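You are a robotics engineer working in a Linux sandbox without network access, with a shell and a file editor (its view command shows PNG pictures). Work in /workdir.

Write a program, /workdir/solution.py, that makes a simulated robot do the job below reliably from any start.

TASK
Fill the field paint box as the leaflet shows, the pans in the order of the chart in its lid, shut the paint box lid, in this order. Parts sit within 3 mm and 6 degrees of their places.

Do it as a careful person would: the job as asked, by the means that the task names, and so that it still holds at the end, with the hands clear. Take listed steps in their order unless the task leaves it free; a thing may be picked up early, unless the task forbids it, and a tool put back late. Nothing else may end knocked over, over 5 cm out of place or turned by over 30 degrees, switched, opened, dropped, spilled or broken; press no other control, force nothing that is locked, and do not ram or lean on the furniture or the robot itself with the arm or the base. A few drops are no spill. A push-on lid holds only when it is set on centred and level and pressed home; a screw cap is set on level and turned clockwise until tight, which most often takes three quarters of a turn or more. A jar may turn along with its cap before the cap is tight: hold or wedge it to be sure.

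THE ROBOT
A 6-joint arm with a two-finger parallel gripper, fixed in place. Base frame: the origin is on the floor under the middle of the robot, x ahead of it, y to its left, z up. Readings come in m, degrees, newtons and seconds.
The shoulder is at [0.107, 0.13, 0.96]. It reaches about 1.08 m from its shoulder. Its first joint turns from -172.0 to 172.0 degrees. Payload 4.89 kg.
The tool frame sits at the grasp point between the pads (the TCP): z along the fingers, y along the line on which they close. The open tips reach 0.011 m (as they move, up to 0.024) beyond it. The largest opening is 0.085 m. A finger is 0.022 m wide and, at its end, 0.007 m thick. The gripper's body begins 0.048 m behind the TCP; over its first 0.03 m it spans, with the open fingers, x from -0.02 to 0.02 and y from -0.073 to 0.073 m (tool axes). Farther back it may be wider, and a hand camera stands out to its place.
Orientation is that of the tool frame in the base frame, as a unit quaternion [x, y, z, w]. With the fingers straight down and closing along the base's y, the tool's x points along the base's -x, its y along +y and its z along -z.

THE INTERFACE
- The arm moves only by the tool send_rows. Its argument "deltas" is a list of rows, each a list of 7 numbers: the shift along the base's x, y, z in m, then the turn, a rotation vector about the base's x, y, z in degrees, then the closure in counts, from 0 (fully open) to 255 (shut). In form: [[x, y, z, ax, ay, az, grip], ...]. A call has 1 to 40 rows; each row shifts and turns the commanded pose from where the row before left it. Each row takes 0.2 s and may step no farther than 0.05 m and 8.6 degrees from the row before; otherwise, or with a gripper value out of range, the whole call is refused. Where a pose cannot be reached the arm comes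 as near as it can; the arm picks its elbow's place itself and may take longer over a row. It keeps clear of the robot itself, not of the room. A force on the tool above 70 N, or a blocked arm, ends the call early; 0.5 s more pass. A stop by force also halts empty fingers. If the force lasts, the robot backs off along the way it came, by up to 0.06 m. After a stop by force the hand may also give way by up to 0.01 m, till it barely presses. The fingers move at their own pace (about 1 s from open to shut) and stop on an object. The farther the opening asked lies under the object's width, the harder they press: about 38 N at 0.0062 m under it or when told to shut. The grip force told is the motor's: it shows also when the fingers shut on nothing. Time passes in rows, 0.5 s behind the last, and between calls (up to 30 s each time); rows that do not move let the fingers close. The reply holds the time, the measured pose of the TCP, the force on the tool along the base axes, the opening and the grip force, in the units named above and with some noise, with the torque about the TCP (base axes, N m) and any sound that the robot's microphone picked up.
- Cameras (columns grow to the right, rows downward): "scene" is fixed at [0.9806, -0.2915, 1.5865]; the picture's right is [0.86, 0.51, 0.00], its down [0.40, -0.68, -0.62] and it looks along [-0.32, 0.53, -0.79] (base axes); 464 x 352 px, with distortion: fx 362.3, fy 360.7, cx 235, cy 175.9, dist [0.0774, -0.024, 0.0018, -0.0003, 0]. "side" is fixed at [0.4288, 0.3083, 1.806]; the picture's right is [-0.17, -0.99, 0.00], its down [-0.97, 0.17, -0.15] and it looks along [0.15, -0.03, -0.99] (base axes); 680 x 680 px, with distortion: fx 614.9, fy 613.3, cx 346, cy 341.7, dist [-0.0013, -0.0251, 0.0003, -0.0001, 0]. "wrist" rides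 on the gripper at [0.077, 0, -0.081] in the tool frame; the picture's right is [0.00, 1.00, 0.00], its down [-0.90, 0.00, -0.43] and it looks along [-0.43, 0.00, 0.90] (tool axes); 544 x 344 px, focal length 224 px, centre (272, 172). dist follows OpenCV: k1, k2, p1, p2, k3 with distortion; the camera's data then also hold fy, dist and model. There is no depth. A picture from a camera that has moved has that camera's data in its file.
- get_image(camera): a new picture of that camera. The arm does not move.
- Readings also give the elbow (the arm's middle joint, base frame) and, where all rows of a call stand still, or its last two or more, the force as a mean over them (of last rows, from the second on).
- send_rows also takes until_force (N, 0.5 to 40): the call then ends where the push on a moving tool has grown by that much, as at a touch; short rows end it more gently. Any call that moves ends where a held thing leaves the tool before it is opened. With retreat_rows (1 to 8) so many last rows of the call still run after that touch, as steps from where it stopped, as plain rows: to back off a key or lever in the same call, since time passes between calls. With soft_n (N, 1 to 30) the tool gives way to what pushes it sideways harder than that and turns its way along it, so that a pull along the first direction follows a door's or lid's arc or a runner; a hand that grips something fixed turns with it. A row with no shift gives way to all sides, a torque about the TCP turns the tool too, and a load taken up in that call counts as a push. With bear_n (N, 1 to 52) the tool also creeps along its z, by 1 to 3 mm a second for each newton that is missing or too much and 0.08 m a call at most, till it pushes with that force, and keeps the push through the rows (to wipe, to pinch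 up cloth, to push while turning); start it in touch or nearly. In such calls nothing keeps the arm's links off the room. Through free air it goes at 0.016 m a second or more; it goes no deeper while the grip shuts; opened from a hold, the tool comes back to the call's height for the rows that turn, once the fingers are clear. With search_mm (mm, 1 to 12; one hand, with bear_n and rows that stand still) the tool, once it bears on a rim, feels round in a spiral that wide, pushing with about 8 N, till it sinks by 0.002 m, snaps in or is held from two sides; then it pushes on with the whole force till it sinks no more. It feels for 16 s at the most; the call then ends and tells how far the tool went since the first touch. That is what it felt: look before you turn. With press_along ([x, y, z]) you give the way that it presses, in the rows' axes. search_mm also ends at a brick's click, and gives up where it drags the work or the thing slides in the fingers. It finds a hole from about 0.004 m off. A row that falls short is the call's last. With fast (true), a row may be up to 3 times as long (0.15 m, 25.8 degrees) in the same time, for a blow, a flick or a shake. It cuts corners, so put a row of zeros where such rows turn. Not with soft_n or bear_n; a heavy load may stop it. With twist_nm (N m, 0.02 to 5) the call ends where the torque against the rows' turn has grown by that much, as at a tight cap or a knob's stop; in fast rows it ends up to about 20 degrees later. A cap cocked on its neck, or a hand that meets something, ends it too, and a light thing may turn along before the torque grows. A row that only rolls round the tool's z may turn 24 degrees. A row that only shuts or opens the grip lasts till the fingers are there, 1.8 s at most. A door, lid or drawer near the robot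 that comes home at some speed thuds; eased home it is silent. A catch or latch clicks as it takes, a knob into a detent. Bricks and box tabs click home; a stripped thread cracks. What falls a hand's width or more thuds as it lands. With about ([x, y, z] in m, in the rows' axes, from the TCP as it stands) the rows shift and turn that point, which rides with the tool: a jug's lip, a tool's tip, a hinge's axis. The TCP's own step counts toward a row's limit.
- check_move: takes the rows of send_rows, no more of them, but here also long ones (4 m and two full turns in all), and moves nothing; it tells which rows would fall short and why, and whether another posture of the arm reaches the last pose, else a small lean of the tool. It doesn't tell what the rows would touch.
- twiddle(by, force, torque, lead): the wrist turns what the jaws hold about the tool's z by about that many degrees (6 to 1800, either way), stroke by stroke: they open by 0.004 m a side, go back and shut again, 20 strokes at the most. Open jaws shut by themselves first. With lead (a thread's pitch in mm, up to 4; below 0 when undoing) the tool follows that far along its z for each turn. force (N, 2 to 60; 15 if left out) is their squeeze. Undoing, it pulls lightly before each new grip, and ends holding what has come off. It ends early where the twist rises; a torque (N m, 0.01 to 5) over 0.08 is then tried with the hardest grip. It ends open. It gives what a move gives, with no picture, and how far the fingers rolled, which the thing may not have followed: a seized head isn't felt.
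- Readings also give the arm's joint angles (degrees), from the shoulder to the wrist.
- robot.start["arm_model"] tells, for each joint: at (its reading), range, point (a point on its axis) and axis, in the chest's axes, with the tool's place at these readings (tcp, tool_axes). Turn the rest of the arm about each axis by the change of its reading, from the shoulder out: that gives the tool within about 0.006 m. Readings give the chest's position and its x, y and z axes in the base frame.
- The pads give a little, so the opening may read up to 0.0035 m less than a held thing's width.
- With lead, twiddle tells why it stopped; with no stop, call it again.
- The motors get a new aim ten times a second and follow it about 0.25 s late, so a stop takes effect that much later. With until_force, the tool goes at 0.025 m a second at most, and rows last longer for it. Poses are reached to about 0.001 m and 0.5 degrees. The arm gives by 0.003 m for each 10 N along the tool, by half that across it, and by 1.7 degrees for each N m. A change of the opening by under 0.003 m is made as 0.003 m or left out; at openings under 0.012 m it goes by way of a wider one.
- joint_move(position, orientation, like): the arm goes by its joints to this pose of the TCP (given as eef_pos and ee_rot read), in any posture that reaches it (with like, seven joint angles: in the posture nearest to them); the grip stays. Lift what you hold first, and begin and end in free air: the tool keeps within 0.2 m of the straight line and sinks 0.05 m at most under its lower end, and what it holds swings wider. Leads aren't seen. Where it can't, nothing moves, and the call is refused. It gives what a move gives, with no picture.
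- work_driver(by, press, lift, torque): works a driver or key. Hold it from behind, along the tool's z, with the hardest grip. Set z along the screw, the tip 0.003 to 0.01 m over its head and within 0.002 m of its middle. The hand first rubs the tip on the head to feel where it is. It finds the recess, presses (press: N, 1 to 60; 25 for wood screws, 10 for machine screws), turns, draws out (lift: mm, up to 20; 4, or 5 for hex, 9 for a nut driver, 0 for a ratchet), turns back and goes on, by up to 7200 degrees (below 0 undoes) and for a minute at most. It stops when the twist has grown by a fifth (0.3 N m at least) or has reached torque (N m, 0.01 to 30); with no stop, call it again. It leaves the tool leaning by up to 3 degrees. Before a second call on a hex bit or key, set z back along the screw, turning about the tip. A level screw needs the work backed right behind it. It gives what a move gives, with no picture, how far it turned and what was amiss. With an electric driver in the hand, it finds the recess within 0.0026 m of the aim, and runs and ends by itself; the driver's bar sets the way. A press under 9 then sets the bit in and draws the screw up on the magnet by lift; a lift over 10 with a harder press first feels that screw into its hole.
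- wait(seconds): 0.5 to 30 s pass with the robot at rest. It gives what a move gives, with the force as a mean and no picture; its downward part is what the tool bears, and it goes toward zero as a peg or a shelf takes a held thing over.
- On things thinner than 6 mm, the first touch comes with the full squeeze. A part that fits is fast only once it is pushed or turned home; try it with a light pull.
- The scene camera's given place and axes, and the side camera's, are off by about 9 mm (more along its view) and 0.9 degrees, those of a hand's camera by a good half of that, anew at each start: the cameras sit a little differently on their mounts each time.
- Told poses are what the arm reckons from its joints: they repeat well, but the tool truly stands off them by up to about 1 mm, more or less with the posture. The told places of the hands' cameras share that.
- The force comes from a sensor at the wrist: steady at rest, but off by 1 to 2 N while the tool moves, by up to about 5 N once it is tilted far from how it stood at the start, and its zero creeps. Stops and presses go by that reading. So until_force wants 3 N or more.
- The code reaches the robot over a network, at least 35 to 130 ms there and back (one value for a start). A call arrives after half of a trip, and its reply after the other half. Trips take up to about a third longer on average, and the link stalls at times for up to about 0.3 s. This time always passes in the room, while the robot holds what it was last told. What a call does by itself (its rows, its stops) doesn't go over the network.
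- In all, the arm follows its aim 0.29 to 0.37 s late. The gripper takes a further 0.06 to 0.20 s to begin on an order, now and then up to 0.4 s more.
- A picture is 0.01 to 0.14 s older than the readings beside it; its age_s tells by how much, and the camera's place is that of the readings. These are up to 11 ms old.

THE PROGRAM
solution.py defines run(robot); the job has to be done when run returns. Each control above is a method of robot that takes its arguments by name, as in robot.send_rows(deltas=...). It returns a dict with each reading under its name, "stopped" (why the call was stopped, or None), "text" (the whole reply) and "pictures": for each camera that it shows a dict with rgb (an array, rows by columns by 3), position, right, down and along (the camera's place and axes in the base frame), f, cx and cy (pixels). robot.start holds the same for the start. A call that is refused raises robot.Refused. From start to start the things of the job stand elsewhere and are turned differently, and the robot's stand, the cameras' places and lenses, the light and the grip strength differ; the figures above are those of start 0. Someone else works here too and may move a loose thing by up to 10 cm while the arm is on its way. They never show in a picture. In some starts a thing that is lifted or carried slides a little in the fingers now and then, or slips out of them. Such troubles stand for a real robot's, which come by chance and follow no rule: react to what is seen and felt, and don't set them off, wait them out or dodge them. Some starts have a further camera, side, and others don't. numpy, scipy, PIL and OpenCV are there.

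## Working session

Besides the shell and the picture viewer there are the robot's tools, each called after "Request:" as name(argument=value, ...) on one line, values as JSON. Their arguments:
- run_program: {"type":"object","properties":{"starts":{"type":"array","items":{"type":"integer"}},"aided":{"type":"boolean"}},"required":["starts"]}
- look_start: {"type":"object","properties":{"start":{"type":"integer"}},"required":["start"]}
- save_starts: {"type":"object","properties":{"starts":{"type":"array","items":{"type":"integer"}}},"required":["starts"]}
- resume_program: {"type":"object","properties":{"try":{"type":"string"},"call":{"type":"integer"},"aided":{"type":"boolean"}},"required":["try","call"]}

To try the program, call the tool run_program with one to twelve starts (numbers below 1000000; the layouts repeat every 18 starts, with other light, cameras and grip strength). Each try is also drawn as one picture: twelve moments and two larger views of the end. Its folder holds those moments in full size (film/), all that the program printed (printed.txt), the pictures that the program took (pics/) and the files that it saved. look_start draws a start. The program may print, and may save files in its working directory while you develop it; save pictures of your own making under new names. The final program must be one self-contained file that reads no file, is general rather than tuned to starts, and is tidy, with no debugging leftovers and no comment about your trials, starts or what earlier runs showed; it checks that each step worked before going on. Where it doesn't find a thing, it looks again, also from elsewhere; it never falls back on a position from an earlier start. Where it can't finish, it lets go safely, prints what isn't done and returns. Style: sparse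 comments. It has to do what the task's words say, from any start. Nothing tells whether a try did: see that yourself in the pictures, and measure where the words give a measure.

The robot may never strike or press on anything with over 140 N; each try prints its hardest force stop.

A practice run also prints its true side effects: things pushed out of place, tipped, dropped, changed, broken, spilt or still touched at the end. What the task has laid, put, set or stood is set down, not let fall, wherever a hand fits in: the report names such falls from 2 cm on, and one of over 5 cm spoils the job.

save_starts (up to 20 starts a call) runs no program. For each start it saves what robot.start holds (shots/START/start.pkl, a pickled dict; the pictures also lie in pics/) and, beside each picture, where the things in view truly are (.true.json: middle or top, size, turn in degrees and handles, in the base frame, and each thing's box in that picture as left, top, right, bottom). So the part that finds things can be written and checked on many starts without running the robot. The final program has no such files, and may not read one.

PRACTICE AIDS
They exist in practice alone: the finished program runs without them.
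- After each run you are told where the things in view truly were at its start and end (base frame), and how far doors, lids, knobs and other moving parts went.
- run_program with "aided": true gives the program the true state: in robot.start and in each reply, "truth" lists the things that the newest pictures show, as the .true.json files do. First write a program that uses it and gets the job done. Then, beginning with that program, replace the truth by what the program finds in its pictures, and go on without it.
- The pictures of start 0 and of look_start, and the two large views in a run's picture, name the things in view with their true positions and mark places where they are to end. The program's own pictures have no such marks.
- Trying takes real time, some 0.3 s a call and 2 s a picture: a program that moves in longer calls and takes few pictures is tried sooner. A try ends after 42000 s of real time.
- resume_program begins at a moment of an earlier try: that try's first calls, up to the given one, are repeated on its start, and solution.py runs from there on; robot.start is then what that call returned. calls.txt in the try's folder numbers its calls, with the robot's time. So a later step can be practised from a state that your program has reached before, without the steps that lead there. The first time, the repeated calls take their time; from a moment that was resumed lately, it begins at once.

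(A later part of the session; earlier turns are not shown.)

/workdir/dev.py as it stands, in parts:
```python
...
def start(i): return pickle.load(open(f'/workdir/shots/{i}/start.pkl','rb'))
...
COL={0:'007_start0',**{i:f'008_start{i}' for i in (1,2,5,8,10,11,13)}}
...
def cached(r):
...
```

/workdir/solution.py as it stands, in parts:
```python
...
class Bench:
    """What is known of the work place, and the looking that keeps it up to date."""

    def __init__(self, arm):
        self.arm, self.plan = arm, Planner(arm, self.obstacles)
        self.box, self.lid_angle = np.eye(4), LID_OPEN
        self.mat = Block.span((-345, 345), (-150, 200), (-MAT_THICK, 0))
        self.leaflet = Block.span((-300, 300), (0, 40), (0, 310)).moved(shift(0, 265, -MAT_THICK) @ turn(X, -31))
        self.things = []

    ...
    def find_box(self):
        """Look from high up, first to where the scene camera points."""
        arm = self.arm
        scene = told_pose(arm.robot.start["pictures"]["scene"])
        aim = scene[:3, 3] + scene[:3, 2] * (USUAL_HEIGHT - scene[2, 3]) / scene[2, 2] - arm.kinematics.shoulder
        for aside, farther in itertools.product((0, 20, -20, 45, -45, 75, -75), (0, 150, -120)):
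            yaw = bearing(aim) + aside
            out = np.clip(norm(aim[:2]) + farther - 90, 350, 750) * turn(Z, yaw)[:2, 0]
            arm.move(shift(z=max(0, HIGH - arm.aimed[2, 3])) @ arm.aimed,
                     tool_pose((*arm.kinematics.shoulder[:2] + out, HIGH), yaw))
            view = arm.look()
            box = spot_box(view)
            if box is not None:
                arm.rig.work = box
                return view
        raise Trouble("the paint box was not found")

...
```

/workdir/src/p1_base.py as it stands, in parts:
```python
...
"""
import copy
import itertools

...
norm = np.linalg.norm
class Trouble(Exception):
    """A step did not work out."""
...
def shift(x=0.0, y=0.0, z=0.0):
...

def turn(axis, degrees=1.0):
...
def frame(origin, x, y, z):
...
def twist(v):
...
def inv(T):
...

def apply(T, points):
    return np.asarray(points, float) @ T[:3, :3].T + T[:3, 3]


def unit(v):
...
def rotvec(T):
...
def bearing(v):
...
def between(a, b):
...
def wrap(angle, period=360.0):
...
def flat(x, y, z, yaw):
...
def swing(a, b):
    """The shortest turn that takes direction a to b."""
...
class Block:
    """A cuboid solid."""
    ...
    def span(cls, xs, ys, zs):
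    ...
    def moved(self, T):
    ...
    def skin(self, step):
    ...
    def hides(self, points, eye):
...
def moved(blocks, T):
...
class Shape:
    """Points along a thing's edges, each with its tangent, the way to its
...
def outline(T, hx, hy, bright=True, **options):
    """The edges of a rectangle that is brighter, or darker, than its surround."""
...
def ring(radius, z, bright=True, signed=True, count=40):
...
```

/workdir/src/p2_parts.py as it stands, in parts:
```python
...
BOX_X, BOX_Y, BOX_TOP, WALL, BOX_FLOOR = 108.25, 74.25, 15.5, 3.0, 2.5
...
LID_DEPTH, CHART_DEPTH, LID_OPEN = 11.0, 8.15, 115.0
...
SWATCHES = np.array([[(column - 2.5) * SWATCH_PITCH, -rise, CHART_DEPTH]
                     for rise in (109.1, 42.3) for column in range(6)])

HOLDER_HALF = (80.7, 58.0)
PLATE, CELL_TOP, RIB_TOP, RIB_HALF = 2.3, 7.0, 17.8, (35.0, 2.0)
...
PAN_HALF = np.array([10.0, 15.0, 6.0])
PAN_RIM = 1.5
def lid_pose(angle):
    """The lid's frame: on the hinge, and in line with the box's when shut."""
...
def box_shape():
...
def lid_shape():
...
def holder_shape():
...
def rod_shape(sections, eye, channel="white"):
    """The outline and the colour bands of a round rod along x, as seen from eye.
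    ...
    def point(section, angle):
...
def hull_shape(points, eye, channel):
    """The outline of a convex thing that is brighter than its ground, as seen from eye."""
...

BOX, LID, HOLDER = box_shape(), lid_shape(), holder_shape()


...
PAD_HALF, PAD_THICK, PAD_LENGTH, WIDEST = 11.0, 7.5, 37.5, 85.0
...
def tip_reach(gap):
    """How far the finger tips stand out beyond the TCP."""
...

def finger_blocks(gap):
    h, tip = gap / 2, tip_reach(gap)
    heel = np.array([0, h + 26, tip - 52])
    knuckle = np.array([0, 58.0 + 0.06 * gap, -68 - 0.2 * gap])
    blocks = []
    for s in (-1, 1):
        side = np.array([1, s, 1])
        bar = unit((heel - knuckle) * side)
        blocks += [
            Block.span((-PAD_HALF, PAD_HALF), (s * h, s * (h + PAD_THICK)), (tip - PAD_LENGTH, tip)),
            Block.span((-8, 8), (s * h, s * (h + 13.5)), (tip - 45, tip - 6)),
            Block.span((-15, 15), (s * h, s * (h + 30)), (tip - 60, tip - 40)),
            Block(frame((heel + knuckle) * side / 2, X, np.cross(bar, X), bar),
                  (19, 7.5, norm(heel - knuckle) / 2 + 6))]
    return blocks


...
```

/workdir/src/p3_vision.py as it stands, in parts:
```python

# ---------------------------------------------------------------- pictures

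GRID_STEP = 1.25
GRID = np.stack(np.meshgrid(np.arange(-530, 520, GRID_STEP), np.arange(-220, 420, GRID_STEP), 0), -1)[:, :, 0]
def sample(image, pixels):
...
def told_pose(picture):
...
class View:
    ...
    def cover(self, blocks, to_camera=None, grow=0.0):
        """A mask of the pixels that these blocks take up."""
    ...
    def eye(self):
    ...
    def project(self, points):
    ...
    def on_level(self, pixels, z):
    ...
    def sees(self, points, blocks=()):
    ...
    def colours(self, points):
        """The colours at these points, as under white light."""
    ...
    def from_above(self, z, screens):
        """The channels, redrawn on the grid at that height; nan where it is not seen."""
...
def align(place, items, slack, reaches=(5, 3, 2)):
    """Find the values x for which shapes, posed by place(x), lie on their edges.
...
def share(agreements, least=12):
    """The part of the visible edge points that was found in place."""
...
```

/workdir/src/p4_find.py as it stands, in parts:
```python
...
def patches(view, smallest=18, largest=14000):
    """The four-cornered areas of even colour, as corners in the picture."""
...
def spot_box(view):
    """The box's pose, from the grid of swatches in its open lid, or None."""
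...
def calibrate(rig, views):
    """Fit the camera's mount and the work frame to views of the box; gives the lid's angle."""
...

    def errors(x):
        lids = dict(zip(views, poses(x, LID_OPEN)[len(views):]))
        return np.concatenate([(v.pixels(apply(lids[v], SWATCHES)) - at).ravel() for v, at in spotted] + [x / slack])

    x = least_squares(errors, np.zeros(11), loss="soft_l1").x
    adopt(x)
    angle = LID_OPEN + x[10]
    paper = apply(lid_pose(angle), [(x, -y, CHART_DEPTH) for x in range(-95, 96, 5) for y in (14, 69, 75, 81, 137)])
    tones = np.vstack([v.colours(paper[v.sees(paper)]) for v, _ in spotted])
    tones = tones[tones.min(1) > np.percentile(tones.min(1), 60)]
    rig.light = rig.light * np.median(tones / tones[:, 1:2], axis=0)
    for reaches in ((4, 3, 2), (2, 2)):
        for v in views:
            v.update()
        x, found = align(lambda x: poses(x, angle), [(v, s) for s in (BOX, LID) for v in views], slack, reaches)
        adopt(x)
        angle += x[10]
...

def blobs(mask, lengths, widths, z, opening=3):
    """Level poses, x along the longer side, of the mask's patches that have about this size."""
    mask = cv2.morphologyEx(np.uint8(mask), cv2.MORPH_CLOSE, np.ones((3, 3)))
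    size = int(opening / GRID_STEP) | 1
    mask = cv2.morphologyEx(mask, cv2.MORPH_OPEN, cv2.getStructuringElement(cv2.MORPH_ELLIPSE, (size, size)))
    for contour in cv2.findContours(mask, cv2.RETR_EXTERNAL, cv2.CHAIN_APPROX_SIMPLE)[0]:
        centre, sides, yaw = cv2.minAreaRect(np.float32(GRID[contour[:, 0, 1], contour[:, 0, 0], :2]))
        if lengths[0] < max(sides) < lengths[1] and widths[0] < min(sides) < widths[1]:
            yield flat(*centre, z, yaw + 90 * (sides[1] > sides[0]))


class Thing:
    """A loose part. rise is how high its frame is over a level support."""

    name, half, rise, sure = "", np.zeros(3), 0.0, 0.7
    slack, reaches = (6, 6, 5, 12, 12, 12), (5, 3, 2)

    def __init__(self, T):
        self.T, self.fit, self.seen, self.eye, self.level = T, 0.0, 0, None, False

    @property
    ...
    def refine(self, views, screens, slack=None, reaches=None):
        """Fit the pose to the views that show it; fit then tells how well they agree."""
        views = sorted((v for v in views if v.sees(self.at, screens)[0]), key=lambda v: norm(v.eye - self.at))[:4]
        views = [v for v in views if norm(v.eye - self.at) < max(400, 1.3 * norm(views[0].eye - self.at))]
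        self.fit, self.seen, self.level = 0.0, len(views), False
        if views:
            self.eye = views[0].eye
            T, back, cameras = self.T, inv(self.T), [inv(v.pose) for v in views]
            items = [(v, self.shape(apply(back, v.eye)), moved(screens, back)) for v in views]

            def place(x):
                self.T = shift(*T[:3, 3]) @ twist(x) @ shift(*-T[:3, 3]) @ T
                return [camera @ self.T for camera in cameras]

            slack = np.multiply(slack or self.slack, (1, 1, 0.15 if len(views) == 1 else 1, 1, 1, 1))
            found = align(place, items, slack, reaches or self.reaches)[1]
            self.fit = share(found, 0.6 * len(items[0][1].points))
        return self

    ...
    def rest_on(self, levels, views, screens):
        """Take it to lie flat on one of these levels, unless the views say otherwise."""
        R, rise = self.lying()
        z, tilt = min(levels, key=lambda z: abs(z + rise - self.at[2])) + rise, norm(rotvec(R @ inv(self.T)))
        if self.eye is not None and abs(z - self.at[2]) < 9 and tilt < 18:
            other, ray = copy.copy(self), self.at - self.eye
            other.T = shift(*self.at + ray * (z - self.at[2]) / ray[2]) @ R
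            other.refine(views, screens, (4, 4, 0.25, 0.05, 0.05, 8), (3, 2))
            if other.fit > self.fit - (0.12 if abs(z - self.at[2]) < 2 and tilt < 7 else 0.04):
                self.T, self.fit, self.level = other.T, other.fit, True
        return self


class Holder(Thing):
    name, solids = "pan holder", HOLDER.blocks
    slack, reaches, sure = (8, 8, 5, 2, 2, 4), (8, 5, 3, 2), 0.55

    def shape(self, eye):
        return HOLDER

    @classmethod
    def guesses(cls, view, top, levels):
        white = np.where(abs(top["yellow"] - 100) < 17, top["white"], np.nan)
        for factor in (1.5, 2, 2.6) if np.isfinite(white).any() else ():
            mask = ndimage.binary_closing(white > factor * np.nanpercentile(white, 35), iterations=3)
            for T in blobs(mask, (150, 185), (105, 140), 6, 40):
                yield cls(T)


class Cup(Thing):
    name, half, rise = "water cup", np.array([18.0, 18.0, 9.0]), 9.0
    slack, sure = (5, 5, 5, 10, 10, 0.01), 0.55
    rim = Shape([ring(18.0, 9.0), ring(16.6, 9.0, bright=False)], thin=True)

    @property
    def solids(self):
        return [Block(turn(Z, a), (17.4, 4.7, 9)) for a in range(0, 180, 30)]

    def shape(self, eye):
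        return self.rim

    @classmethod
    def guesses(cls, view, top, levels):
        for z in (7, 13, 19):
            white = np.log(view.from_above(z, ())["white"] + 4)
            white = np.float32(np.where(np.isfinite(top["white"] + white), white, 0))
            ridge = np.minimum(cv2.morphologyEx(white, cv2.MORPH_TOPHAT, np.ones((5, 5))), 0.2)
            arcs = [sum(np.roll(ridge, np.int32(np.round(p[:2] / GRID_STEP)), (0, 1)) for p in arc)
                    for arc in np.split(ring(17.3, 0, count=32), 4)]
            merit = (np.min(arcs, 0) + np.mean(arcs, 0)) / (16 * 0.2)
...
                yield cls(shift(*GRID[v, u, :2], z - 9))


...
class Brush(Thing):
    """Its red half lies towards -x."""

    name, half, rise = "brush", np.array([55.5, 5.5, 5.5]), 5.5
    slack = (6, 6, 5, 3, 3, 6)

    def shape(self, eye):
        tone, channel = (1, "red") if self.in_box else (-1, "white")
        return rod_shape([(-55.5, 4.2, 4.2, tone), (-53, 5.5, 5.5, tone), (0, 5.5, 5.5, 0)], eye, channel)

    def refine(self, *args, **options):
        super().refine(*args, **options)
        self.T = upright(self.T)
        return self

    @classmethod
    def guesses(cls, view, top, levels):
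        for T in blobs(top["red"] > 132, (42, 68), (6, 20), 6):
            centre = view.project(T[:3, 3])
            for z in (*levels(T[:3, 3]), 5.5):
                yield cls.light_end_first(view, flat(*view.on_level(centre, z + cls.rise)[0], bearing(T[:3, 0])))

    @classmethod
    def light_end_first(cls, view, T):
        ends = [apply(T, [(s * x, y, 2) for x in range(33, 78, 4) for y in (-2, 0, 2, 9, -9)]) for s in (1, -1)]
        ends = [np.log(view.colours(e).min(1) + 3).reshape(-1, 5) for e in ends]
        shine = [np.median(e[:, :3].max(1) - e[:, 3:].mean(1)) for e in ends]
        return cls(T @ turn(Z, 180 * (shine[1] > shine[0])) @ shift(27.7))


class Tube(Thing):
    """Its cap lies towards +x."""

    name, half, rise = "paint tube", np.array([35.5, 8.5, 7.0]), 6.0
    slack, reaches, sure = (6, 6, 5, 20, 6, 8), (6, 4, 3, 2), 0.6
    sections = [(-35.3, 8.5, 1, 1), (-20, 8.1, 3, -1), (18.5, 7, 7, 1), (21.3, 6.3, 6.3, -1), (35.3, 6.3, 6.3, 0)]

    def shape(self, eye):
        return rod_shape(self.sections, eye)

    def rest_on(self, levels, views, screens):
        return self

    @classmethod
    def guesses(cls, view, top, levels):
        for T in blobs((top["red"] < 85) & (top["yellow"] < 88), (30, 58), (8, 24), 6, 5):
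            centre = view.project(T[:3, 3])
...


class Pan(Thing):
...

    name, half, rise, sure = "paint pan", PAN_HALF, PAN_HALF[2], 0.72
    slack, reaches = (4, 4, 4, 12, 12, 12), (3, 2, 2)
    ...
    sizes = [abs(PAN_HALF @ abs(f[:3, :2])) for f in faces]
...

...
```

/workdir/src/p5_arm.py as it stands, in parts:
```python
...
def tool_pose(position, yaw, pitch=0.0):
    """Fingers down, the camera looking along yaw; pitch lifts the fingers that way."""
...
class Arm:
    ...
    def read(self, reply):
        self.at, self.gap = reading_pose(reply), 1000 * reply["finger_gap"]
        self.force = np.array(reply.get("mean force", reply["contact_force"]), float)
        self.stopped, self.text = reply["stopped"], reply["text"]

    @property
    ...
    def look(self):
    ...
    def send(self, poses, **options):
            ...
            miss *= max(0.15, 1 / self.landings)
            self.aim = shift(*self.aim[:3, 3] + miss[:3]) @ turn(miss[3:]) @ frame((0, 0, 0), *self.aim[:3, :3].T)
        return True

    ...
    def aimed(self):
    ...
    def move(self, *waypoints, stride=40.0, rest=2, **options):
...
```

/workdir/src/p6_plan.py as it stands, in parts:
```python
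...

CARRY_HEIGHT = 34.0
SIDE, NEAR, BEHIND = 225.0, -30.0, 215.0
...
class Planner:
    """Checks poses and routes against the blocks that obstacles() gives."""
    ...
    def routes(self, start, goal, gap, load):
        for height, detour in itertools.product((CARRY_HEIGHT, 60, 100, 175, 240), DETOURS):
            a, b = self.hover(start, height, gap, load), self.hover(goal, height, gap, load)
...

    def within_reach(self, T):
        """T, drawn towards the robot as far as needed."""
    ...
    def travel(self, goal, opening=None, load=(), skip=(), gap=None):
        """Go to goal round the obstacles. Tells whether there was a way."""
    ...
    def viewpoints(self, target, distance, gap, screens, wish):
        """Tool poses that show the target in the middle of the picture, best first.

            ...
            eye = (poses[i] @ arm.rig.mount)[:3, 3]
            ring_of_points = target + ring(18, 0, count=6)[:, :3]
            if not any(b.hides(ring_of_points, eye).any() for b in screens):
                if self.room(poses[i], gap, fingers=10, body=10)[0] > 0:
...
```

```bash
cd /workdir && python - <<'EOF'
s=open('src/p4_find.py').read()
a=s.index("def blobs("); open('src/p4_find.py','w').write(s[:a].rstrip('\n')+'\n')
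EOF
cat >> src/p4_find.py <<'EOF'


def is_neutral(colour):
    return colour.max() < 1.35 * colour.min() + 1


def tone_of(colour, white, veil):
    """Hue and brightness, free of the light. veil evens out the gloss of the paint."""
    r, g, b = np.log(colour / white + veil)
    return np.array([r - g, b - g, 0.2 * (r + g + b)])


def read_chart(views, lid):
    middle, paper = Block(np.eye(4), (8, 12, 0)).skin(4), apply(lid, CHART_PAPER)
    tones = []
    for points in (apply(lid, s + middle) for s in SWATCHES):
        seen = [tone_of(np.median(v.colours(points), 0), np.percentile(v.colours(paper[v.sees(paper)]), 80), 0.07)
                for v in views if v.sees(points).all()]
        if not seen:
            raise Trouble("the chart could not be read")
        tones.append(np.median(seen, 0))
    return np.array(tones)


def blobs(mask, lengths, widths, opening=3):
    """Level poses, x along the longer side, of the mask's patches that have about this size."""
    mask = cv2.morphologyEx(np.uint8(mask), cv2.MORPH_CLOSE, np.ones((3, 3)))
    size = int(opening / GRID_STEP) | 1
    mask = cv2.morphologyEx(mask, cv2.MORPH_OPEN, cv2.getStructuringElement(cv2.MORPH_ELLIPSE, (size, size)))
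    for contour in cv2.findContours(mask, cv2.RETR_EXTERNAL, cv2.CHAIN_APPROX_SIMPLE)[0]:
        centre, sides, yaw = cv2.minAreaRect(np.float32(GRID[contour[:, 0, 1], contour[:, 0, 0], :2]))
        if lengths[0] < max(sides) < lengths[1] and widths[0] < min(sides) < widths[1]:
            yield np.array([*centre, GRID_HEIGHT]), yaw + 90 * (sides[1] > sides[0])


def face_poses(view, quad, half, z):
    """Poses, with their misfit, of a rectangle at about that height which would show as this quad."""
    corners = view.on_level(quad, z)
    centre = corners.mean(0)
    ray, distance = unit(centre - view.eye), norm(centre - view.eye)
    rays = view.rays(quad)
    square_on = rays * (distance / (rays @ ray))[:, None]
    for k in (0, 1):
        axes = np.roll([(-1, 1, 1, -1), (-1, -1, 1, 1)], k, 1) / 4
        sides, level = axes @ square_on, axes @ corners
        grow = (1 + 0.7 * distance / view.focal / norm(sides, axis=1)) / half
        sides, level = sides * grow[:, None], level * grow[:, None]
        misfit = abs(np.linalg.svd(level, compute_uv=False) - 1).max()
        if misfit < 0.22:
            yield misfit, flat(*centre, bearing(level[1]) - 90)
        u, s, _ = np.linalg.svd(sides)
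        if 0.82 < s[0] < 1.18 and s[1] > 0.4 * s[0] and misfit > 0.05:
            for sign in (-1, 1):
                x, y = unit(sides / s[0] + sign * np.sqrt(1 - (s[1] / s[0]) ** 2) * u[:, 1:] * ray)
                y *= -np.sign(np.cross(x, y) @ ray)
                if 10 < between(np.cross(x, y), Z) < 58:
                    yield 0.15 + abs(s[0] - 1), frame(centre, x, y, np.cross(x, y))


def find(kind, views, screens, levels, masked=(), known=()):
    """The things of a kind that the views show, surest first, apart from the known ones."""
    found = []
    for view in views:
        for thing in kind.guesses(view, view.from_above(GRID_HEIGHT, [*screens, *masked]), levels):
            ray = unit(thing.at - view.eye)
            if any(norm(np.cross(t.at - thing.at, ray)) < 6 for t in known):
                continue
            if any(t.fit > 0.9 and t.seen > 1 and t.level and norm(np.cross(t.at - thing.at, ray)) < 14 for t in found):
                continue
            if thing.refine([view], screens).fit > kind.sure - 0.15:
                thing.refine(views, screens).rest_on(levels(thing.at), views, screens)
                supported = min(levels(thing.at)) - 6 < thing.lowest < max(levels(thing.at)) + 11
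                if thing.fit > kind.sure and supported and thing.check(views, screens):
                    found.append(thing)
    things = []
    for thing in sorted(found, key=lambda t: -t.merit):
        if all(norm(thing.at - t.at) > 16 for t in things) and all(norm(thing.at - t.at) > 8 for t in known):
            things.append(thing)
    return things
EOF
cat > src/p4_things.py <<'EOF'


# ---------------------------------------------------------------- the loose things

Grip = collections.namedtuple("Grip", "T width cost")
FROM_ABOVE = turn(Y, 180)


def grip_at(T, width, pitch, depth, offset=0.0, cost=0.0):
    """The jaws close along T's y; the tips, pitched from T's z, pass its origin by depth."""
    return Grip(T @ turn(Y, pitch) @ shift(offset, 0, depth - tip_reach(width)), width, cost)


class Thing:
    """A loose part. rise is how high its frame is over a level support."""

    name, half, rise, sure, squeeze = "", np.zeros(3), 0.0, 0.7, 3.0
    slack, reaches = (6, 6, 5, 12, 12, 12), (5, 3, 2)
    alike = [np.eye(4), turn(Z, 180)]
    drops = (0.6, 1.2, 2.0, 3.0)
    colour = None

    def __init__(self, T):
        self.T, self.fit, self.seen, self.eye = T, 0.0, 0, None
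        self.level = self.held = self.stowed = False

    @property
    def at(self):
        return self.T[:3, 3]

    @property
    def in_box(self):
        return max(abs(self.at[:2]) - (BOX_X, BOX_Y)) < 0

    @property
    def lowest(self):
        return min(b.corners()[:, 2].min() for b in self.blocks())

    @property
    def merit(self):
        return self.fit + 0.04 * min(self.seen, 3) + 0.04 * self.level

    @property
    def solids(self):
        return [Block(np.eye(4), self.half)]

    def blocks(self):
        return moved(self.solids, self.T)

    def refine(self, views, screens, slack=None, reaches=None, axes=np.eye(4)):
        """Fit the pose to the views that show it; fit then tells how well they agree."""
        views = [v for v in views if v.sees(self.at + 0.6 * self.solids[0].half * RING, screens).mean() > 0.5]
        views = sorted(views, key=lambda v: norm(v.eye - self.at))[:4]
        views = [v for v in views if norm(v.eye - self.at) < max(400, 1.3 * norm(views[0].eye - self.at))]
        self.fit, self.seen, self.level = 0.0, len(views), False
        if views:
            self.eye, T, back = views[0].eye, self.T, inv(self.T)
            cameras, pivot = [inv(v.pose) for v in views], frame(self.at, *axes[:3, :3].T)
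            items = [(v, self.shape(apply(back, v.eye)), moved(screens, back)) for v in views]

            def place(x):
                self.T = pivot @ twist(x) @ inv(pivot) @ T
                return [camera @ self.T for camera in cameras]

            slack = slack or np.multiply(self.slack, (1, 1, 0.15 if len(views) == 1 else 1, 1, 1, 1))
            found = align(place, items, slack, reaches or self.reaches)[1]
            self.fit = share(found, 0.5 * len(items[0][1].points))
        return self

    def check(self, views, screens):
        """Whether its colours bear out what its edges say."""
        return True

    def lying(self):
        """The nearest level attitude, and its height over the support."""
        return swing(self.T[:3, 2], Z) @ attitude(self.T), self.rise

    def rest_on(self, levels, views, screens):
        """Take it to lie flat on one of these levels, unless the views say otherwise."""
        R, rise = self.lying()
        z, tilt = min(levels, key=lambda z: abs(z + rise - self.at[2])) + rise, norm(rotvec(R @ inv(self.T)))
        if self.eye is not None and abs(z - self.at[2]) < 9 and tilt < 18:
            other, ray = copy.copy(self), self.at - self.eye
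            other.T = shift(*self.at + ray * (z - self.at[2]) / ray[2]) @ R
            other.refine(views, screens, (4, 4, 0.05, 0.02, 0.02, 8), (3, 2))
            if other.fit > self.fit - (0.12 if abs(z - self.at[2]) < 2.5 and tilt < 8 else 0.04):
                self.T, self.fit, self.level = other.T, other.fit, True
        return self

    def attitudes(self):
        """The ways to set it down for a new grip, the most useful first."""
        return [(np.eye(4), self.rise)]

    def faces_gripped(self):
        return [(FROM_ABOVE, 2 * self.half[1]), (turn(Z, 90) @ FROM_ABOVE, 2 * self.half[0])]

    def loose_grips(self):
        """Grips by two opposite faces, from any side, rated by how much the pads cover."""
        grips = []
        for T, width in self.faces_gripped():
            face = Block(np.eye(4), abs(self.half @ abs(T[:3, :3])) * (1, 0, 1)).skin(1.5)
            for pitch, depth, offset in itertools.product(range(0, 360, 15), (4.5, 2, -1, -4), (0, 4, -4)):
                x, _, z = apply(turn(Y, -pitch), face).T
                area = 2.0 * ((abs(x - offset) < PAD_HALF) & (z < depth)).sum()
                if area > 45:
                    grips += [grip_at(T @ turn(Z, side), width, sign * pitch, depth, sign * offset, 2500 / area)
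                              for side, sign in ((0, 1), (180, -1))]
        return grips


class Holder(Thing):
    name, solids, squeeze = "pan holder", HOLDER.blocks, 4.0
    slack, reaches, sure = (8, 8, 5, 2, 2, 4), (8, 5, 3, 2), 0.6
    alike, drops = [np.eye(4)], (0.3,)
    place = shift(-23.4, 12.3, BOX_FLOOR)

    def shape(self, eye):
        return HOLDER

    @classmethod
    def guesses(cls, view, top, levels):
        white = np.where(abs(top["yellow"] - 100) < 17, top["white"], np.nan)
        for factor in (1.5, 2, 2.6) if np.isfinite(white).any() else ():
            mask = ndimage.binary_closing(white > factor * np.nanpercentile(white, 35), iterations=3)
            for at, yaw in blobs(mask, (150, 185), (105, 140), 40):
                yield cls(flat(*at, wrap(yaw, 180)))

    def grips(self):
        rib = shift(z=CELL_TOP + 1.5) @ FROM_ABOVE
        return [grip_at(rib @ turn(Z, side), 2 * RIB_HALF[1], pitch, -corner_dip(pitch), cost=2 * abs(pitch))
                for side in (0, 180) for pitch in (0, 10, -10, 20, -20)]

    loose_grips = grips


class Cup(Thing):
    name, half, rise, squeeze = "water cup", np.array([18.0, 18.0, 9.0]), 9.0, 2.5
    slack, sure = (5, 5, 5, 10, 10, 0.01), 0.55
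    rim = Shape([ring(18.0, 9.0), ring(16.6, 9.0, bright=False)], thin=True)
    solids = [Block(turn(Z, a), (17.4, 4.7, 9)) for a in range(0, 180, 30)]
    alike = [turn(Z, a) for a in range(0, 360, 15)]
    place = shift(83.1, 42.4, BOX_FLOOR + rise)

    def shape(self, eye):
        return self.rim

    @classmethod
    def guesses(cls, view, top, levels):
        for z in (7, 13, 19):
            white = np.log(view.from_above(z, ())["white"] + 4)
            white = np.float32(np.where(np.isfinite(top["white"] + white), white, 0))
            ridge = np.minimum(cv2.morphologyEx(white, cv2.MORPH_TOPHAT, np.ones((5, 5))), 0.2)
            arcs = [sum(np.roll(ridge, np.int32(np.round(p[:2] / GRID_STEP)), (0, 1)) for p in arc)
                    for arc in np.split(ring(17.3, 0, count=32), 4)]
            merit = (np.min(arcs, 0) + np.mean(arcs, 0)) / (16 * 0.2)
            peaks = np.argwhere((merit == ndimage.maximum_filter(merit, 25)) & (merit > 0.3))
            for v, u in sorted(peaks, key=lambda p: -merit[tuple(p)])[:3]:
                yield cls(shift(*GRID[v, u, :2], z - cls.rise))

    def grips(self):
        return [grip_at(FROM_ABOVE, 36, 0, -3.0)]

    def loose_grips(self):
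        return [grip_at(FROM_ABOVE, 36, pitch, depth, cost=10 - depth)
                for pitch in range(-45, 46, 15) for depth in (3, 0, -3)]


class Sponge(Thing):
    name, half, rise, squeeze = "sponge", np.array([17.0, 22.0, 8.5]), 8.5, 6.0
    reaches = (7, 5, 3, 2)
    hull = (Block(np.eye(4), half - 2).corners()[:, None] + 2 * unit(Block(np.eye(4), (1, 1, 1)).skin(1))).reshape(-1, 3)
    place = shift(83.1, -17.8, BOX_FLOOR + rise)

    def shape(self, eye):
        return hull_shape(self.hull, eye, "yellow")

    @classmethod
    def guesses(cls, view, top, levels):
        for at, yaw in blobs(top["yellow"] > 148, (36, 68), (27, 56)):
            tilts = [0 * X] + [18 * d for d in (X, -X, Y, -Y)] * (len(levels(at)) > 1)
            for tilt, z, quarter in itertools.product(tilts, levels(at), (90, 0)):
                centre = view.on_level(view.project(at), z + cls.rise + 0.15 * norm(tilt))[0]
                yield cls(shift(*centre) @ turn(tilt) @ turn(Z, yaw + quarter))

    def grips(self):
        return [grip_at(FROM_ABOVE, 44, pitch, 0.5 - corner_dip(pitch), cost=abs(pitch)) for pitch in (0, 12, -12)]


class Rod(Thing):
    """A round thing along x. Its bay is too narrow for the fingers, so it is let go at the rim."""

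    drops = (5.0, 6.0, 7.0, 8.0, 9.0, 10.0, 11.5)
    waist, girth = 0.0, 0.0

    def rest_on(self, levels, views, screens):
        return self

    def rod_grips(self, rolls, depths):
        return [grip_at(shift(self.waist) @ turn(X, roll) @ FROM_ABOVE @ turn(Z, side), self.girth, pitch,
                        depth - 0.8 * corner_dip(pitch), cost=abs(pitch) - depth)
                for roll, side, pitch, depth in itertools.product(rolls, (0, 180), (0, 12, -12, 24, -24), depths)]

    def grips(self):
        return self.rod_grips([-10], [2.0])

    def loose_grips(self):
        return self.rod_grips(range(-60, 61, 15), (4.0, 2.0))


class Brush(Rod):
    """Its red half lies towards -x."""

    name, half, rise, girth = "brush", np.array([55.5, 5.5, 5.5]), 5.5, 11.0
    slack = (6, 6, 5, 3, 3, 6)
    alike = [turn(X, a) for a in range(-50, 51, 10)]
    solids = [Block(turn(X, a), (55.5, 5.1, 2.1)) for a in range(0, 180, 45)]
    place = shift(-44.0, -60.2, BOX_FLOOR + rise)

    def shape(self, eye):
        tone, channel = (1, "red") if self.in_box else (-1, "white")
        return rod_shape([(-55.5, 4.2, 4.2, tone), (-53, 5.5, 5.5, tone), (0, 5.5, 5.5, 0)], eye, channel)

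    @classmethod
    def guesses(cls, view, top, levels):
        for at, yaw in blobs(top["red"] > 132, (42, 68), (6, 20)):
            for z in (*levels(at), 5.5):
                T = flat(*view.on_level(view.project(at), z + cls.rise)[0], yaw)
                ends = [apply(T, [(s * x, y, 2) for x in range(33, 78, 4) for y in (-2, 0, 2, 9, -9)]) for s in (1, -1)]
                ends = [np.log(view.colours(e).min(1) + 3).reshape(-1, 5) for e in ends]
                shine = [np.median(e[:, :3].max(1) - e[:, 3:].mean(1)) for e in ends]
                yield cls(T @ turn(Z, 180 * (shine[1] > shine[0])) @ shift(27.7))


class Tube(Rod):
    """Its cap lies towards +x."""

    name, half, rise, waist, girth, squeeze = "paint tube", np.array([35.5, 8.5, 7.0]), 6.0, 10.0, 14.0, 2.5
    slack, reaches, sure = (6, 6, 5, 20, 20, 8), (6, 4, 3, 2), 0.6
    alike = [np.eye(4), turn(X, 180)]
    solids = [Block.span((-35.5, -5), (-8.5, 8.5), (-4, 4))]
    solids += [Block(shift(15) @ turn(X, a), (20.5, 6.5, 2.7)) for a in range(0, 180, 45)]
    place = shift(62.5, -60.2, BOX_FLOOR + rise)

    def shape(self, eye):
        dark = 0 if self.in_box else -1
        return rod_shape([(-35.3, 8.5, 1, 1), (-20, 8.1, 3, dark), (18.5, 7, 7, 1), (21.3, 6.3, 6.3, dark),
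                          (35.3, 6.3, 6.3, 0)], eye)

    @classmethod
    def guesses(cls, view, top, levels):
        for at, yaw in blobs((top["red"] < 85) & (top["yellow"] < 88), (30, 58), (8, 24), 5):
            for roll, z, end in itertools.product((0, 50, -50), levels(at), (0, 180)):
                centre = view.on_level(view.project(at), z + cls.rise)[0]
                yield cls(flat(*centre, yaw + end) @ turn(Y, -3) @ turn(X, roll))


class Pan(Thing):
    """Its paint lies towards +z. colour is its place in the chart, once its tone has been seen."""

    name, half, rise, sure = "paint pan", PAN_HALF, PAN_HALF[2], 0.72
    slack, reaches, drops = (4, 4, 4, 12, 12, 12), (3, 2, 2), (0.6, 1.2, 1.8, 2.4, 3.0, 3.6)
    faces = [frame(PAN_HALF * n, u, np.cross(n, u), n) for n, u in ((Z, X), (-Z, X), (X, Z), (-X, Z), (Y, Z), (-Y, Z))]
    sizes = [abs(PAN_HALF @ abs(f[:3, :2])) for f in faces]
    rims = [np.vstack(outline(f, *s, step=2.2, trim=2)) for f, s in zip(faces, sizes)]
    paint = np.vstack(outline(faces[0], *sizes[0] - PAN_RIM, bright=False, step=2.2, trim=2))
    tone, sides_seen = None, False

    @property
    def upper_face(self):
        return int(np.argmax([self.T[2, :3] @ f[:3, 2] + 0.35 * (i == 0) for i, f in enumerate(self.faces)]))

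    def shape(self, eye):
        i = self.upper_face
        return Shape([self.rims[i]] + [self.paint] * (i == 0), thin=i == 0)

    def lying(self):
        face = self.faces[self.upper_face]
        return swing(self.T[:3, :3] @ face[:3, 2], Z) @ attitude(self.T), norm(face[:3, 3])

    def face_colours(self, i, views, screens):
        """From each view of a face: the colour of its middle, of its rim and of what lies round it."""
        T, size = self.T @ self.faces[i], self.sizes[i]
        middle = apply(T, Block(np.eye(4), (*0.5 * size, 0)).skin(3))
        borders = [apply(T, np.vstack(outline(np.eye(4), *size + d))[:, :3]) for d in (-PAN_RIM / 2, 4)]
        return [(np.median(v.colours(middle), 0), *[np.percentile(v.colours(b), 60, axis=0) for b in borders])
                for v in views if unit(v.eye - self.at) @ T[:3, 2] > 0.35 and v.sees(middle, screens).all()
                and norm(v.eye - self.at) < 1.5 * norm(self.eye - self.at)]

    def check(self, views, screens):
        i = self.upper_face
        seen = self.face_colours(i, views, screens)
        plain = [is_neutral(middle) and middle.min() > 0.85 * rim.min() for middle, rim, _ in seen]
        bright = [max(middle.min(), rim.min()) > 1.2 * ground.min() for middle, rim, ground in seen]
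        if not seen or np.mean(bright) < 0.4 or (np.mean(plain) > 0.5) == (i == 0):
            return False
        if i == 0:
            self.tone = np.median([tone_of(middle, rim.max(), 0.035) for middle, rim, _ in seen], 0)
        elif i > 1:
            self.turn_to_paint(np.median([middle.mean() for middle, _, _ in seen]), views, screens)
        return True

    def turn_to_paint(self, white, views, screens):
        """On its side, tell the paint from the bottom by its stronger or darker colour."""
        signs = []
        for i in (0, 1):
            tones = [tone_of(middle, white, 0.01) for middle, _, _ in self.face_colours(i, views, screens)]
            signs.append(np.median([max(norm(t[:2]) - 0.6, -1.15 - t[2]) for t in tones]) if tones else 0.0)
        self.sides_seen = any(signs)
        if signs[1] > signs[0]:
            self.T = self.T @ turn(self.faces[self.upper_face][:3, 2], 180)

    @classmethod
    def guesses(cls, view, top, levels):
        guesses = []
        for quad in patches(view):
            centre = quad.mean(0)
            at = view.on_level(centre, GRID_HEIGHT)[0]
            v, u = np.int32((at[1::-1] - GRID[0, 0, 1::-1]) / GRID_STEP)
            if not (0 <= v < len(GRID) and 0 <= u < len(GRID[0]) and np.isfinite(top["white"][v, u])):
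                continue
            middles = (quad + np.roll(quad, 1, 0)) / 2 - centre
            white = sample(view.channels["white"], [centre + middles * (1 + d / (norm(middles, axis=1) + 0.1))[:, None]
                                                    for d in (-2.5, 0.8, 1.6, 2.4, 3.2)])
            neutral, kinds = is_neutral(view.colours(at)[0]), []
            if not neutral or (white[1:].max(0) > 1.15 * white[0]).sum() >= 3:
                kinds += [(0, cls.sizes[0] - PAN_RIM / 2)]
            if neutral and (white[1:].min(0) < 0.8 * white[0]).sum() >= 3:
                kinds += [(i, cls.sizes[i]) for i in (1, 2, 4)]
            for (i, size), z in itertools.product(kinds, {*levels(at), np.mean(levels(at))}):
                for misfit, T in face_poses(view, quad, size, z + 2 * norm(cls.faces[i][:3, 3])):
                    guesses.append((misfit, T @ inv(cls.faces[i])))
        return [cls(T) for _, T in sorted(guesses, key=lambda g: g[0])]

    def grips(self):
        return [grip_at(FROM_ABOVE, 30, 0, -1.5)]

    def faces_gripped(self):
        return super().faces_gripped() + [(turn(X, 90), 2 * self.half[2])]

    def attitudes(self):
        order = (0, 2, 3, 4, 5, 1)
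        return [(attitude(inv(self.faces[i])), norm(self.faces[i][:3, 3])) for i in order]


KINDS = (Holder, Sponge, Brush, Tube, Cup, Pan)
EOF
python - <<'EOF'
import re
def sub(f,*pairs):
    s=open(f).read()
    for a,b in pairs:
        assert a in s,(f,a); s=s.replace(a,b)
    open(f,'w').write(s)
sub('/workdir/src/p1_base.py',("import copy\n","import collections\nimport copy\n"),
 ("def apply(T, points):","def attitude(T):\n    return frame((0, 0, 0), *T[:3, :3].T)\n\n\ndef apply(T, points):"))
sub('/workdir/src/p2_parts.py',("HOLDER_HALF = ","CHART_PAPER = np.array([(x, -y, CHART_DEPTH) for x in range(-95, 96, 5) for y in (14, 69, 75, 81, 137)])\n\nHOLDER_HALF = "),
 ("for column in range(6)])\n\nCHART_PAPER","for column in range(6)])\nCHART_PAPER"),
 ("def finger_blocks(gap):",'def corner_dip(pitch):\n    """How much lower than its middle a pitched finger tip\'s corner is."""\n    return PAD_HALF * abs(np.tan(np.radians(pitch)))\n\n\ndef finger_blocks(gap):'),
 ("BOX, LID, HOLDER = box_shape(), lid_shape(), holder_shape()","BOX, LID, HOLDER = box_shape(), lid_shape(), holder_shape()\nRING = ring(1, 0, count=8)[:, :3]"))
sub('/workdir/src/p3_vision.py',("GRID_STEP = 1.25","GRID_STEP, GRID_HEIGHT = 1.25, 6.0"))
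sub('/workdir/src/p4_find.py',("    paper = apply(lid_pose(angle), [(x, -y, CHART_DEPTH) for x in range(-95, 96, 5) for y in (14, 69, 75, 81, 137)])\n","    paper = apply(lid_pose(angle), CHART_PAPER)\n"))
sub('/workdir/src/p4_things.py',("        views = [v for v in views if v.sees(self.at + 0.6 * self.solids[0].half * RING, screens).mean() > 0.5]\n","        views = [v for v in views if v.sees(self.at + 0.5 * self.half.max() * RING, screens).mean() > 0.4]\n"),
 ('name, solids, squeeze = "pan holder", HOLDER.blocks, 4.0','name, half, solids, squeeze = "pan holder", np.array([*HOLDER_HALF, 0]), HOLDER.blocks, 4.0'))
sub('/workdir/src/p6_plan.py',("ring_of_points = target + ring(18, 0, count=6)[:, :3]\n            if not any(b.hides(ring_of_points, eye).any() for b in screens):","if not any(b.hides(target + 18 * RING, eye).any() for b in screens):"),("CARRY_HEIGHT = 34.0","CARRY_HEIGHT = 30.0"),("(CARRY_HEIGHT, 60, 100, 175, 240)","(CARRY_HEIGHT, 38, 60, 100, 175, 240)"))
sub('/workdir/src/p5_arm.py',("frame((0, 0, 0), *self.aim[:3, :3].T)","attitude(self.aim)"),
 ('''        self.force = np.array(reply.get("mean force", reply["contact_force"]), float)
''','''        self.force = np.array(reply.get("mean force", reply["contact_force"]), float)
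        self.squeeze = reply["finger_force"]
'''))
EOF
cat > src/p7_bench.py <<'EOF'


# ---------------------------------------------------------------- the work place

MAT_THICK, LEAFLET_LEAN = 11.0, 31.0
HIGH, USUAL_HEIGHT = 1100.0, 760.0
SURVEY = [(0, -90), (-200, -40), (-340, -60), (-310, 150), (-70, 200), (70, 200), (310, 150), (340, -60), (200, -40)]
SEARCH = [(0, 0), (-170, -120), (-400, -120), (-400, 60), (-380, 230), (-200, 220), (-80, 150), (0, 130), (80, 150),
          (200, 220), (380, 230), (400, 60), (400, -120), (170, -120), (190, 60), (-190, 60)]


def leaflet_block(T, xs):
    return Block.span(xs, (0, 40), (0, 310)).moved(T @ shift(z=-MAT_THICK) @ turn(X, -LEAFLET_LEAN))


class Bench:
    """What is known of the work place, and the looking that keeps it up to date."""

    def __init__(self, arm):
        self.arm, self.plan = arm, Planner(arm, self.obstacles)
        self.box, self.lid_angle, self.chart = np.eye(4), LID_OPEN, None
        self.things, self.last_seen = [], {}
        # Until they have been seen, the mat and the leaflet are taken to be larger and nearer.
        self.mat = Block.span((-500, 500), (-250, 250), (-MAT_THICK, 0))
        self.leaflet = leaflet_block(shift(y=255), (-350, 350))
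        self.fixtures = [Block.span((sx * (BOX_X - 20), sx * (BOX_X + 7)), (sy * BOX_Y, sy * (BOX_Y + 7)), (0, 9))
                         for sx in (-1, 1) for sy in (-1, 1)]
        self.fixtures += [Block.span((sx * BOX_X, sx * (BOX_X + 7)), (sy * (BOX_Y - 20), sy * BOX_Y), (0, 9))
                          for sx in (-1, 1) for sy in (-1, 1)]

    @property
    def lid(self):
        return self.box @ lid_pose(self.lid_angle)

    def screens(self):
        return [*moved(LID.blocks, self.lid), self.leaflet]

    def obstacles(self, skip=()):
        blocks = [Block.span((-900, 900), (-900, 900), (-200, -MAT_THICK)), self.mat, *self.fixtures, *self.screens()]
        blocks += moved(BOX.blocks, self.box)
        return blocks + [b for t in self.things if t not in skip and not t.held for b in t.blocks()]

    def levels(self, point):
        """The heights of what a thing there may be lying on."""
        if max(abs(point[:2]) - (BOX_X, BOX_Y)) < 0:
            return [BOX_FLOOR, BOX_FLOOR + PLATE, BOX_FLOOR + CELL_TOP, BOX_TOP]
        beyond = max(abs(point[:2] - self.mat.T[:2, 3]) - self.mat.half[:2])
        return [0.0] * bool(beyond < 18) + [-MAT_THICK] * bool(beyond > -10)

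    def get(self, kind, colour=None):
        return next((t for t in self.things if type(t) is kind and t.colour == colour), None)

    def look_at(self, target, distance, wish):
        """A view of the target, or None. wish rates the directions to the camera, lower being better."""
        target = np.array(target, float)
        opening = 45.0 if abs(target[0]) < 150 and target[1] > BOX_Y else WIDEST
        for pose in itertools.islice(self.plan.viewpoints(target, distance, opening, self.screens(), wish), 6):
            if self.plan.travel(pose, opening):
                return self.arm.look()
        return None

    def survey(self, targets, distance, wish=lambda d: 0.8 * between(d, Z)):
        views = [self.look_at((x, y, 0), distance, wish) for x, y in targets]
        return [v for v in views if v is not None]

    def find_box(self):
        """Look from high up, first to where the scene camera points."""
        arm = self.arm
        scene = told_pose(arm.robot.start["pictures"]["scene"])
        aim = scene[:3, 3] + scene[:3, 2] * (USUAL_HEIGHT - scene[2, 3]) / scene[2, 2] - arm.kinematics.shoulder
        for aside, farther in itertools.product((0, 15, -15, 40, -40, 70, -70), (20, 150, -120)):
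            yaw = bearing(aim) + aside
            out = np.clip(norm(aim[:2]) + farther, 350, 800) * turn(Z, yaw)[:2, 0]
            arm.move(shift(z=max(0, HIGH - arm.aimed[2, 3])) @ arm.aimed,
                     tool_pose((*arm.kinematics.shoulder[:2] + out, HIGH), yaw))
            view = arm.look()
            box = spot_box(view)
            if box is not None:
                arm.rig.work = box
                return view
        raise Trouble("the paint box was not found")

    def measure_box(self):
        arm, views = self.arm, [self.find_box()]
        for yaw, pitch, distance in ((90, 25, 250), (45, 10, 270), (5, -8, 270), (90, -15, 270), (135, 10, 270),
                                     (175, -8, 270), (90, 5, 230)):
            T = tool_pose((0, 0, 0), yaw, pitch)
            camera = T @ arm.rig.mount
            T = shift(*np.array([0, 70, 50]) - distance * camera[:3, 2] - camera[:3, 3]) @ T
            if self.plan.travel(self.plan.within_reach(T)):
                views.append(arm.look())
        self.lid_angle = calibrate(arm.rig, views)
        self.chart = read_chart(views, self.lid)
        return views

    def measure_ground(self, views):
        """The mat and the leaflet are where the wood of the table ends."""
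        def wood(z):
            tops = [v.from_above(z, moved(LID.blocks, self.lid))["yellow"] for v in views]
            return np.fmax.reduce([np.where(t > 145, np.nan, t) for t in tops])

        xs, ys, top = GRID[0, :, 0], GRID[:, 0, 1], wood(0)
        sides = []
        for ticks, band in ((xs, top[abs(ys) < 110]), (ys, top[:, abs(abs(xs) - 220) < 70].T)):
            bare = ndimage.uniform_filter1d(np.float32((band > 114).sum(0) > 0.6 * np.isfinite(band).sum(0)), 5) > 0.5
            sides.append([min(ticks[bare & (s * ticks > 100)], key=abs, default=s * 500) for s in (-1, 1)])
        self.mat = Block.span(*sides, (-MAT_THICK, 0))

        paper = ndimage.binary_opening((wood(-MAT_THICK) < 114) & (ys > sides[1][1] + 15)[:, None], np.ones((25, 9)))
        columns = np.flatnonzero(paper.any(0) & (abs(xs) < 400))
        if len(columns) > 150:
            foot = np.column_stack([xs[columns], ys[paper[:, columns].argmax(0)]])
            lines = [flat(*a, 0, bearing(b - a)) for a, b in zip(foot[::8], foot[100::8])]
            offsets = [apply(inv(T), np.pad(foot, ((0, 0), (0, 1)))) for T in lines]
            T, offset = max(zip(lines, offsets), key=lambda line: (abs(line[1][:, 1]) < 4).sum())
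            along = offset[abs(offset[:, 1]) < 4, 0]
            self.leaflet = leaflet_block(T @ shift(y=-4), (min(along.min(), along.max() - 420) - 10,
                                                           max(along.max(), along.min() + 420) + 10))

    def take_stock(self):
        views = self.measure_box()[:1] + self.survey(SURVEY, 280)
        self.measure_ground(views)
        self.observe(views[1:])
        for thing in self.things:
            T = flat(*thing.at[:2], 0, bearing(thing.T[:3, 0]))
            if type(thing) is Holder:
                self.fixtures.append(Block.span((-90, 90), (-48, 48), (0, max(1, thing.at[2] - 0.5))).moved(T))
            if type(thing) is Brush:
                self.fixtures += [Block.span((s * 29, s * 39), (-13, 13), (0, 13)).moved(T) for s in (-1, 1)]

    def observe(self, views, kinds=KINDS):
        """Bring the list of loose things up to date with these views."""
        screens = self.screens()
        for kind in kinds:
            own = [t for t in self.things if type(t) is kind]
            stowed = [t for t in own if t.stowed]
            if stowed and kind is not Pan:
                continue
            masked = [b for t in self.things if type(t) not in (kind, Pan) and not (t.stowed and type(t) is Holder)
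                      for b in t.blocks()]
            found = find(kind, views, screens, self.levels, masked, stowed)
            for thing in found if kind is Pan else ():
                if thing.tone is not None:
                    misfit = norm(self.chart - thing.tone, axis=1)
                    thing.colour = int(misfit.argmin()) if misfit.min() < 0.8 else -1
            kept = [t for t in own if not t.stowed and all(norm(t.at - f.at) > 16 for f in found) and not any(
                norm(v.eye - t.at) < 300 and v.sees(t.at + 1.3 * t.half.max() * RING, screens).all() for v in views)]
            things = list(stowed)
            for thing in sorted(found + kept, key=lambda t: -t.merit - 0.15 * (t in found)):
                unnamed = kind is Pan and thing.colour is None
                if thing.colour != -1 and (unnamed or all(t.colour != thing.colour for t in things)):
                    things.append(thing)
                    self.last_seen[kind, thing.colour] = thing.at
            self.things = [t for t in self.things if type(t) is not kind] + things

    def candidate(self, kind, colour):
        """The thing asked for, or else a pan whose paint does not show."""
        unnamed = [t for t in self.things if type(t) is kind and t.colour is None]
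        return self.get(kind, colour) or max(unnamed, key=lambda t: t.merit, default=None)

    def search(self, kind, colour):
        """Look round where it was last, then everywhere, then from closer by and aslant."""
        x, y, _ = self.last_seen.get((kind, colour), np.zeros(3))
        rounds = [([(x, y), (x + 70, y), (x - 70, y)], 230)]
        rounds += [(SURVEY[i:i + 3], 260) for i in range(0, len(SURVEY), 3)]
        rounds += [(SEARCH[i:i + 2], 200, lambda d: abs(between(d, Z) - 30)) for i in range(0, len(SEARCH), 2)]
        for targets in rounds:
            self.observe(self.survey(*targets))
            if self.candidate(kind, colour):
                return
        raise Trouble(f"the {kind.name} was not found")

    def inspect(self, kind, colour):
        """Two close views from different sides. Gives the thing, if it is still there, and the views."""
        if not self.candidate(kind, colour):
            self.search(kind, colour)
        thing = self.candidate(kind, colour)
        distance, on_side = max(150, 2.4 * thing.half.max()), kind is Pan and thing.upper_face > 1
        views = [self.look_at(thing.at, distance, lambda d: 60 * (1 - abs(d @ thing.T[:3, 2])) * on_side)]
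        if views[0] is not None:
            first = unit(views[0].eye - thing.at)
            views.append(self.look_at(thing.at, distance, lambda d: 3 * max(0, 35 - between(d, first))))
        views = [v for v in views if v is not None]
        self.things.remove(thing)
        self.observe(views)
        near = [t for t in self.things if type(t) is kind and not t.stowed and norm(t.at - thing.at) < 30]
        return min(near, key=lambda t: norm(t.at - thing.at), default=None), views
EOF
cat > t_ground.py <<'EOF'
from dev import *
for i in COL:
    L,arm,V,b=cached(COL[i]); S=[v for v in V if v.tag=='survey']; b.chart=read_chart(V[:8],b.lid)
    b.measure_ground(V[:1]+S); c=b.mat.corners(); f=b.leaflet.corners(); f=f[np.argsort(f[:,2]+0.5*f[:,1])[:2]]
    t=time.time(); b.observe(S); t=time.time()-t
    P=[t for t in b.things if type(t) is Pan]
    d=[np.sort(norm(b.chart-p.tone,axis=1))[:2] for p in P if p.tone is not None]
    print(i,c.min(0)[:2],c.max(0)[:2],f[:,:2].round().tolist(),round(t),len(b.things)-len(P),sorted(p.colour for p in P if p.colour is not None),[(p.at.round().tolist(),p.upper_face) for p in P if p.colour is None],np.max(d,0)[0].round(2),np.min(np.diff(d)).round(2))
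EOF
python t_ground.py
```

```text
0 [-340.  -142.5] [341.25 200.  ] [[-247.0, 368.0], [-246.0, 334.0]] 6 5 [0, 1, 2, 3, 4, 5, 6, 7, 8, 9, 10, 11] [] 0.23 0.56
1 [-340.   -141.25] [340.   201.25] [[310.0, 324.0], [303.0, 291.0]] 7 5 [0, 1, 2, 3, 4, 5, 6, 7, 8, 9, 11] [([-363.0, 53.0, -1.0], 2)] 0.32 0.59
2 [-340.   -141.25] [340. 200.] [[367.0, 377.0], [366.0, 343.0]] 8 5 [0, 1, 2, 3, 4, 5, 6, 7, 9, 10, 11] [([78.0, 237.0, -5.0], 1), ([487.0, 288.0, 7.0], 4)] 0.23 0.59
5 [-340.   -141.25] [340.   201.25] [[-159.0, 397.0], [-158.0, 363.0]] 8 5 [0, 1, 2, 3, 4, 5, 6, 7, 8, 9, 10, 11] [([476.0, 304.0, 1.0], 2), ([437.0, 372.0, 5.0], 4)] 0.28 0.57
8 [-342.5 -142.5] [342.5  201.25] [[-228.0, 359.0], [-226.0, 325.0]] 7 5 [0, 1, 2, 3, 5, 6, 7, 8, 9, 10, 11] [([272.0, 216.0, -1.0], 2)] 0.26 0.49
10 [-340.  -142.5] [341.25 200.  ] [[400.0, 290.0], [389.0, 257.0]] 7 5 [0, 1, 2, 3, 4, 5, 6, 7, 9, 10, 11] [([478.0, 315.0, -5.0], 1)] 0.28 0.57
11 [-341.25 -142.5 ] [341.25 200.  ] [[-236.0, 278.0], [-225.0, 245.0]] 6 5 [1, 2, 3, 4, 5, 6, 7, 8, 9, 10] [([-362.0, 89.0, -1.0], 2), ([291.0, 220.0, -1.0], 2), ([-508.0, 261.0, -5.0], 1), ([503.0, 289.0, -4.0], 1)] 0.2 0.55
13 [-340.  -142.5] [341.25 200.  ] [[-350.0, 289.0], [350.0, 289.0]] 7 5 [1, 2, 3, 4, 5, 6, 7, 8, 9, 10, 11] [([-361.0, 73.0, -1.0], 2)] 0.37 0.51
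```

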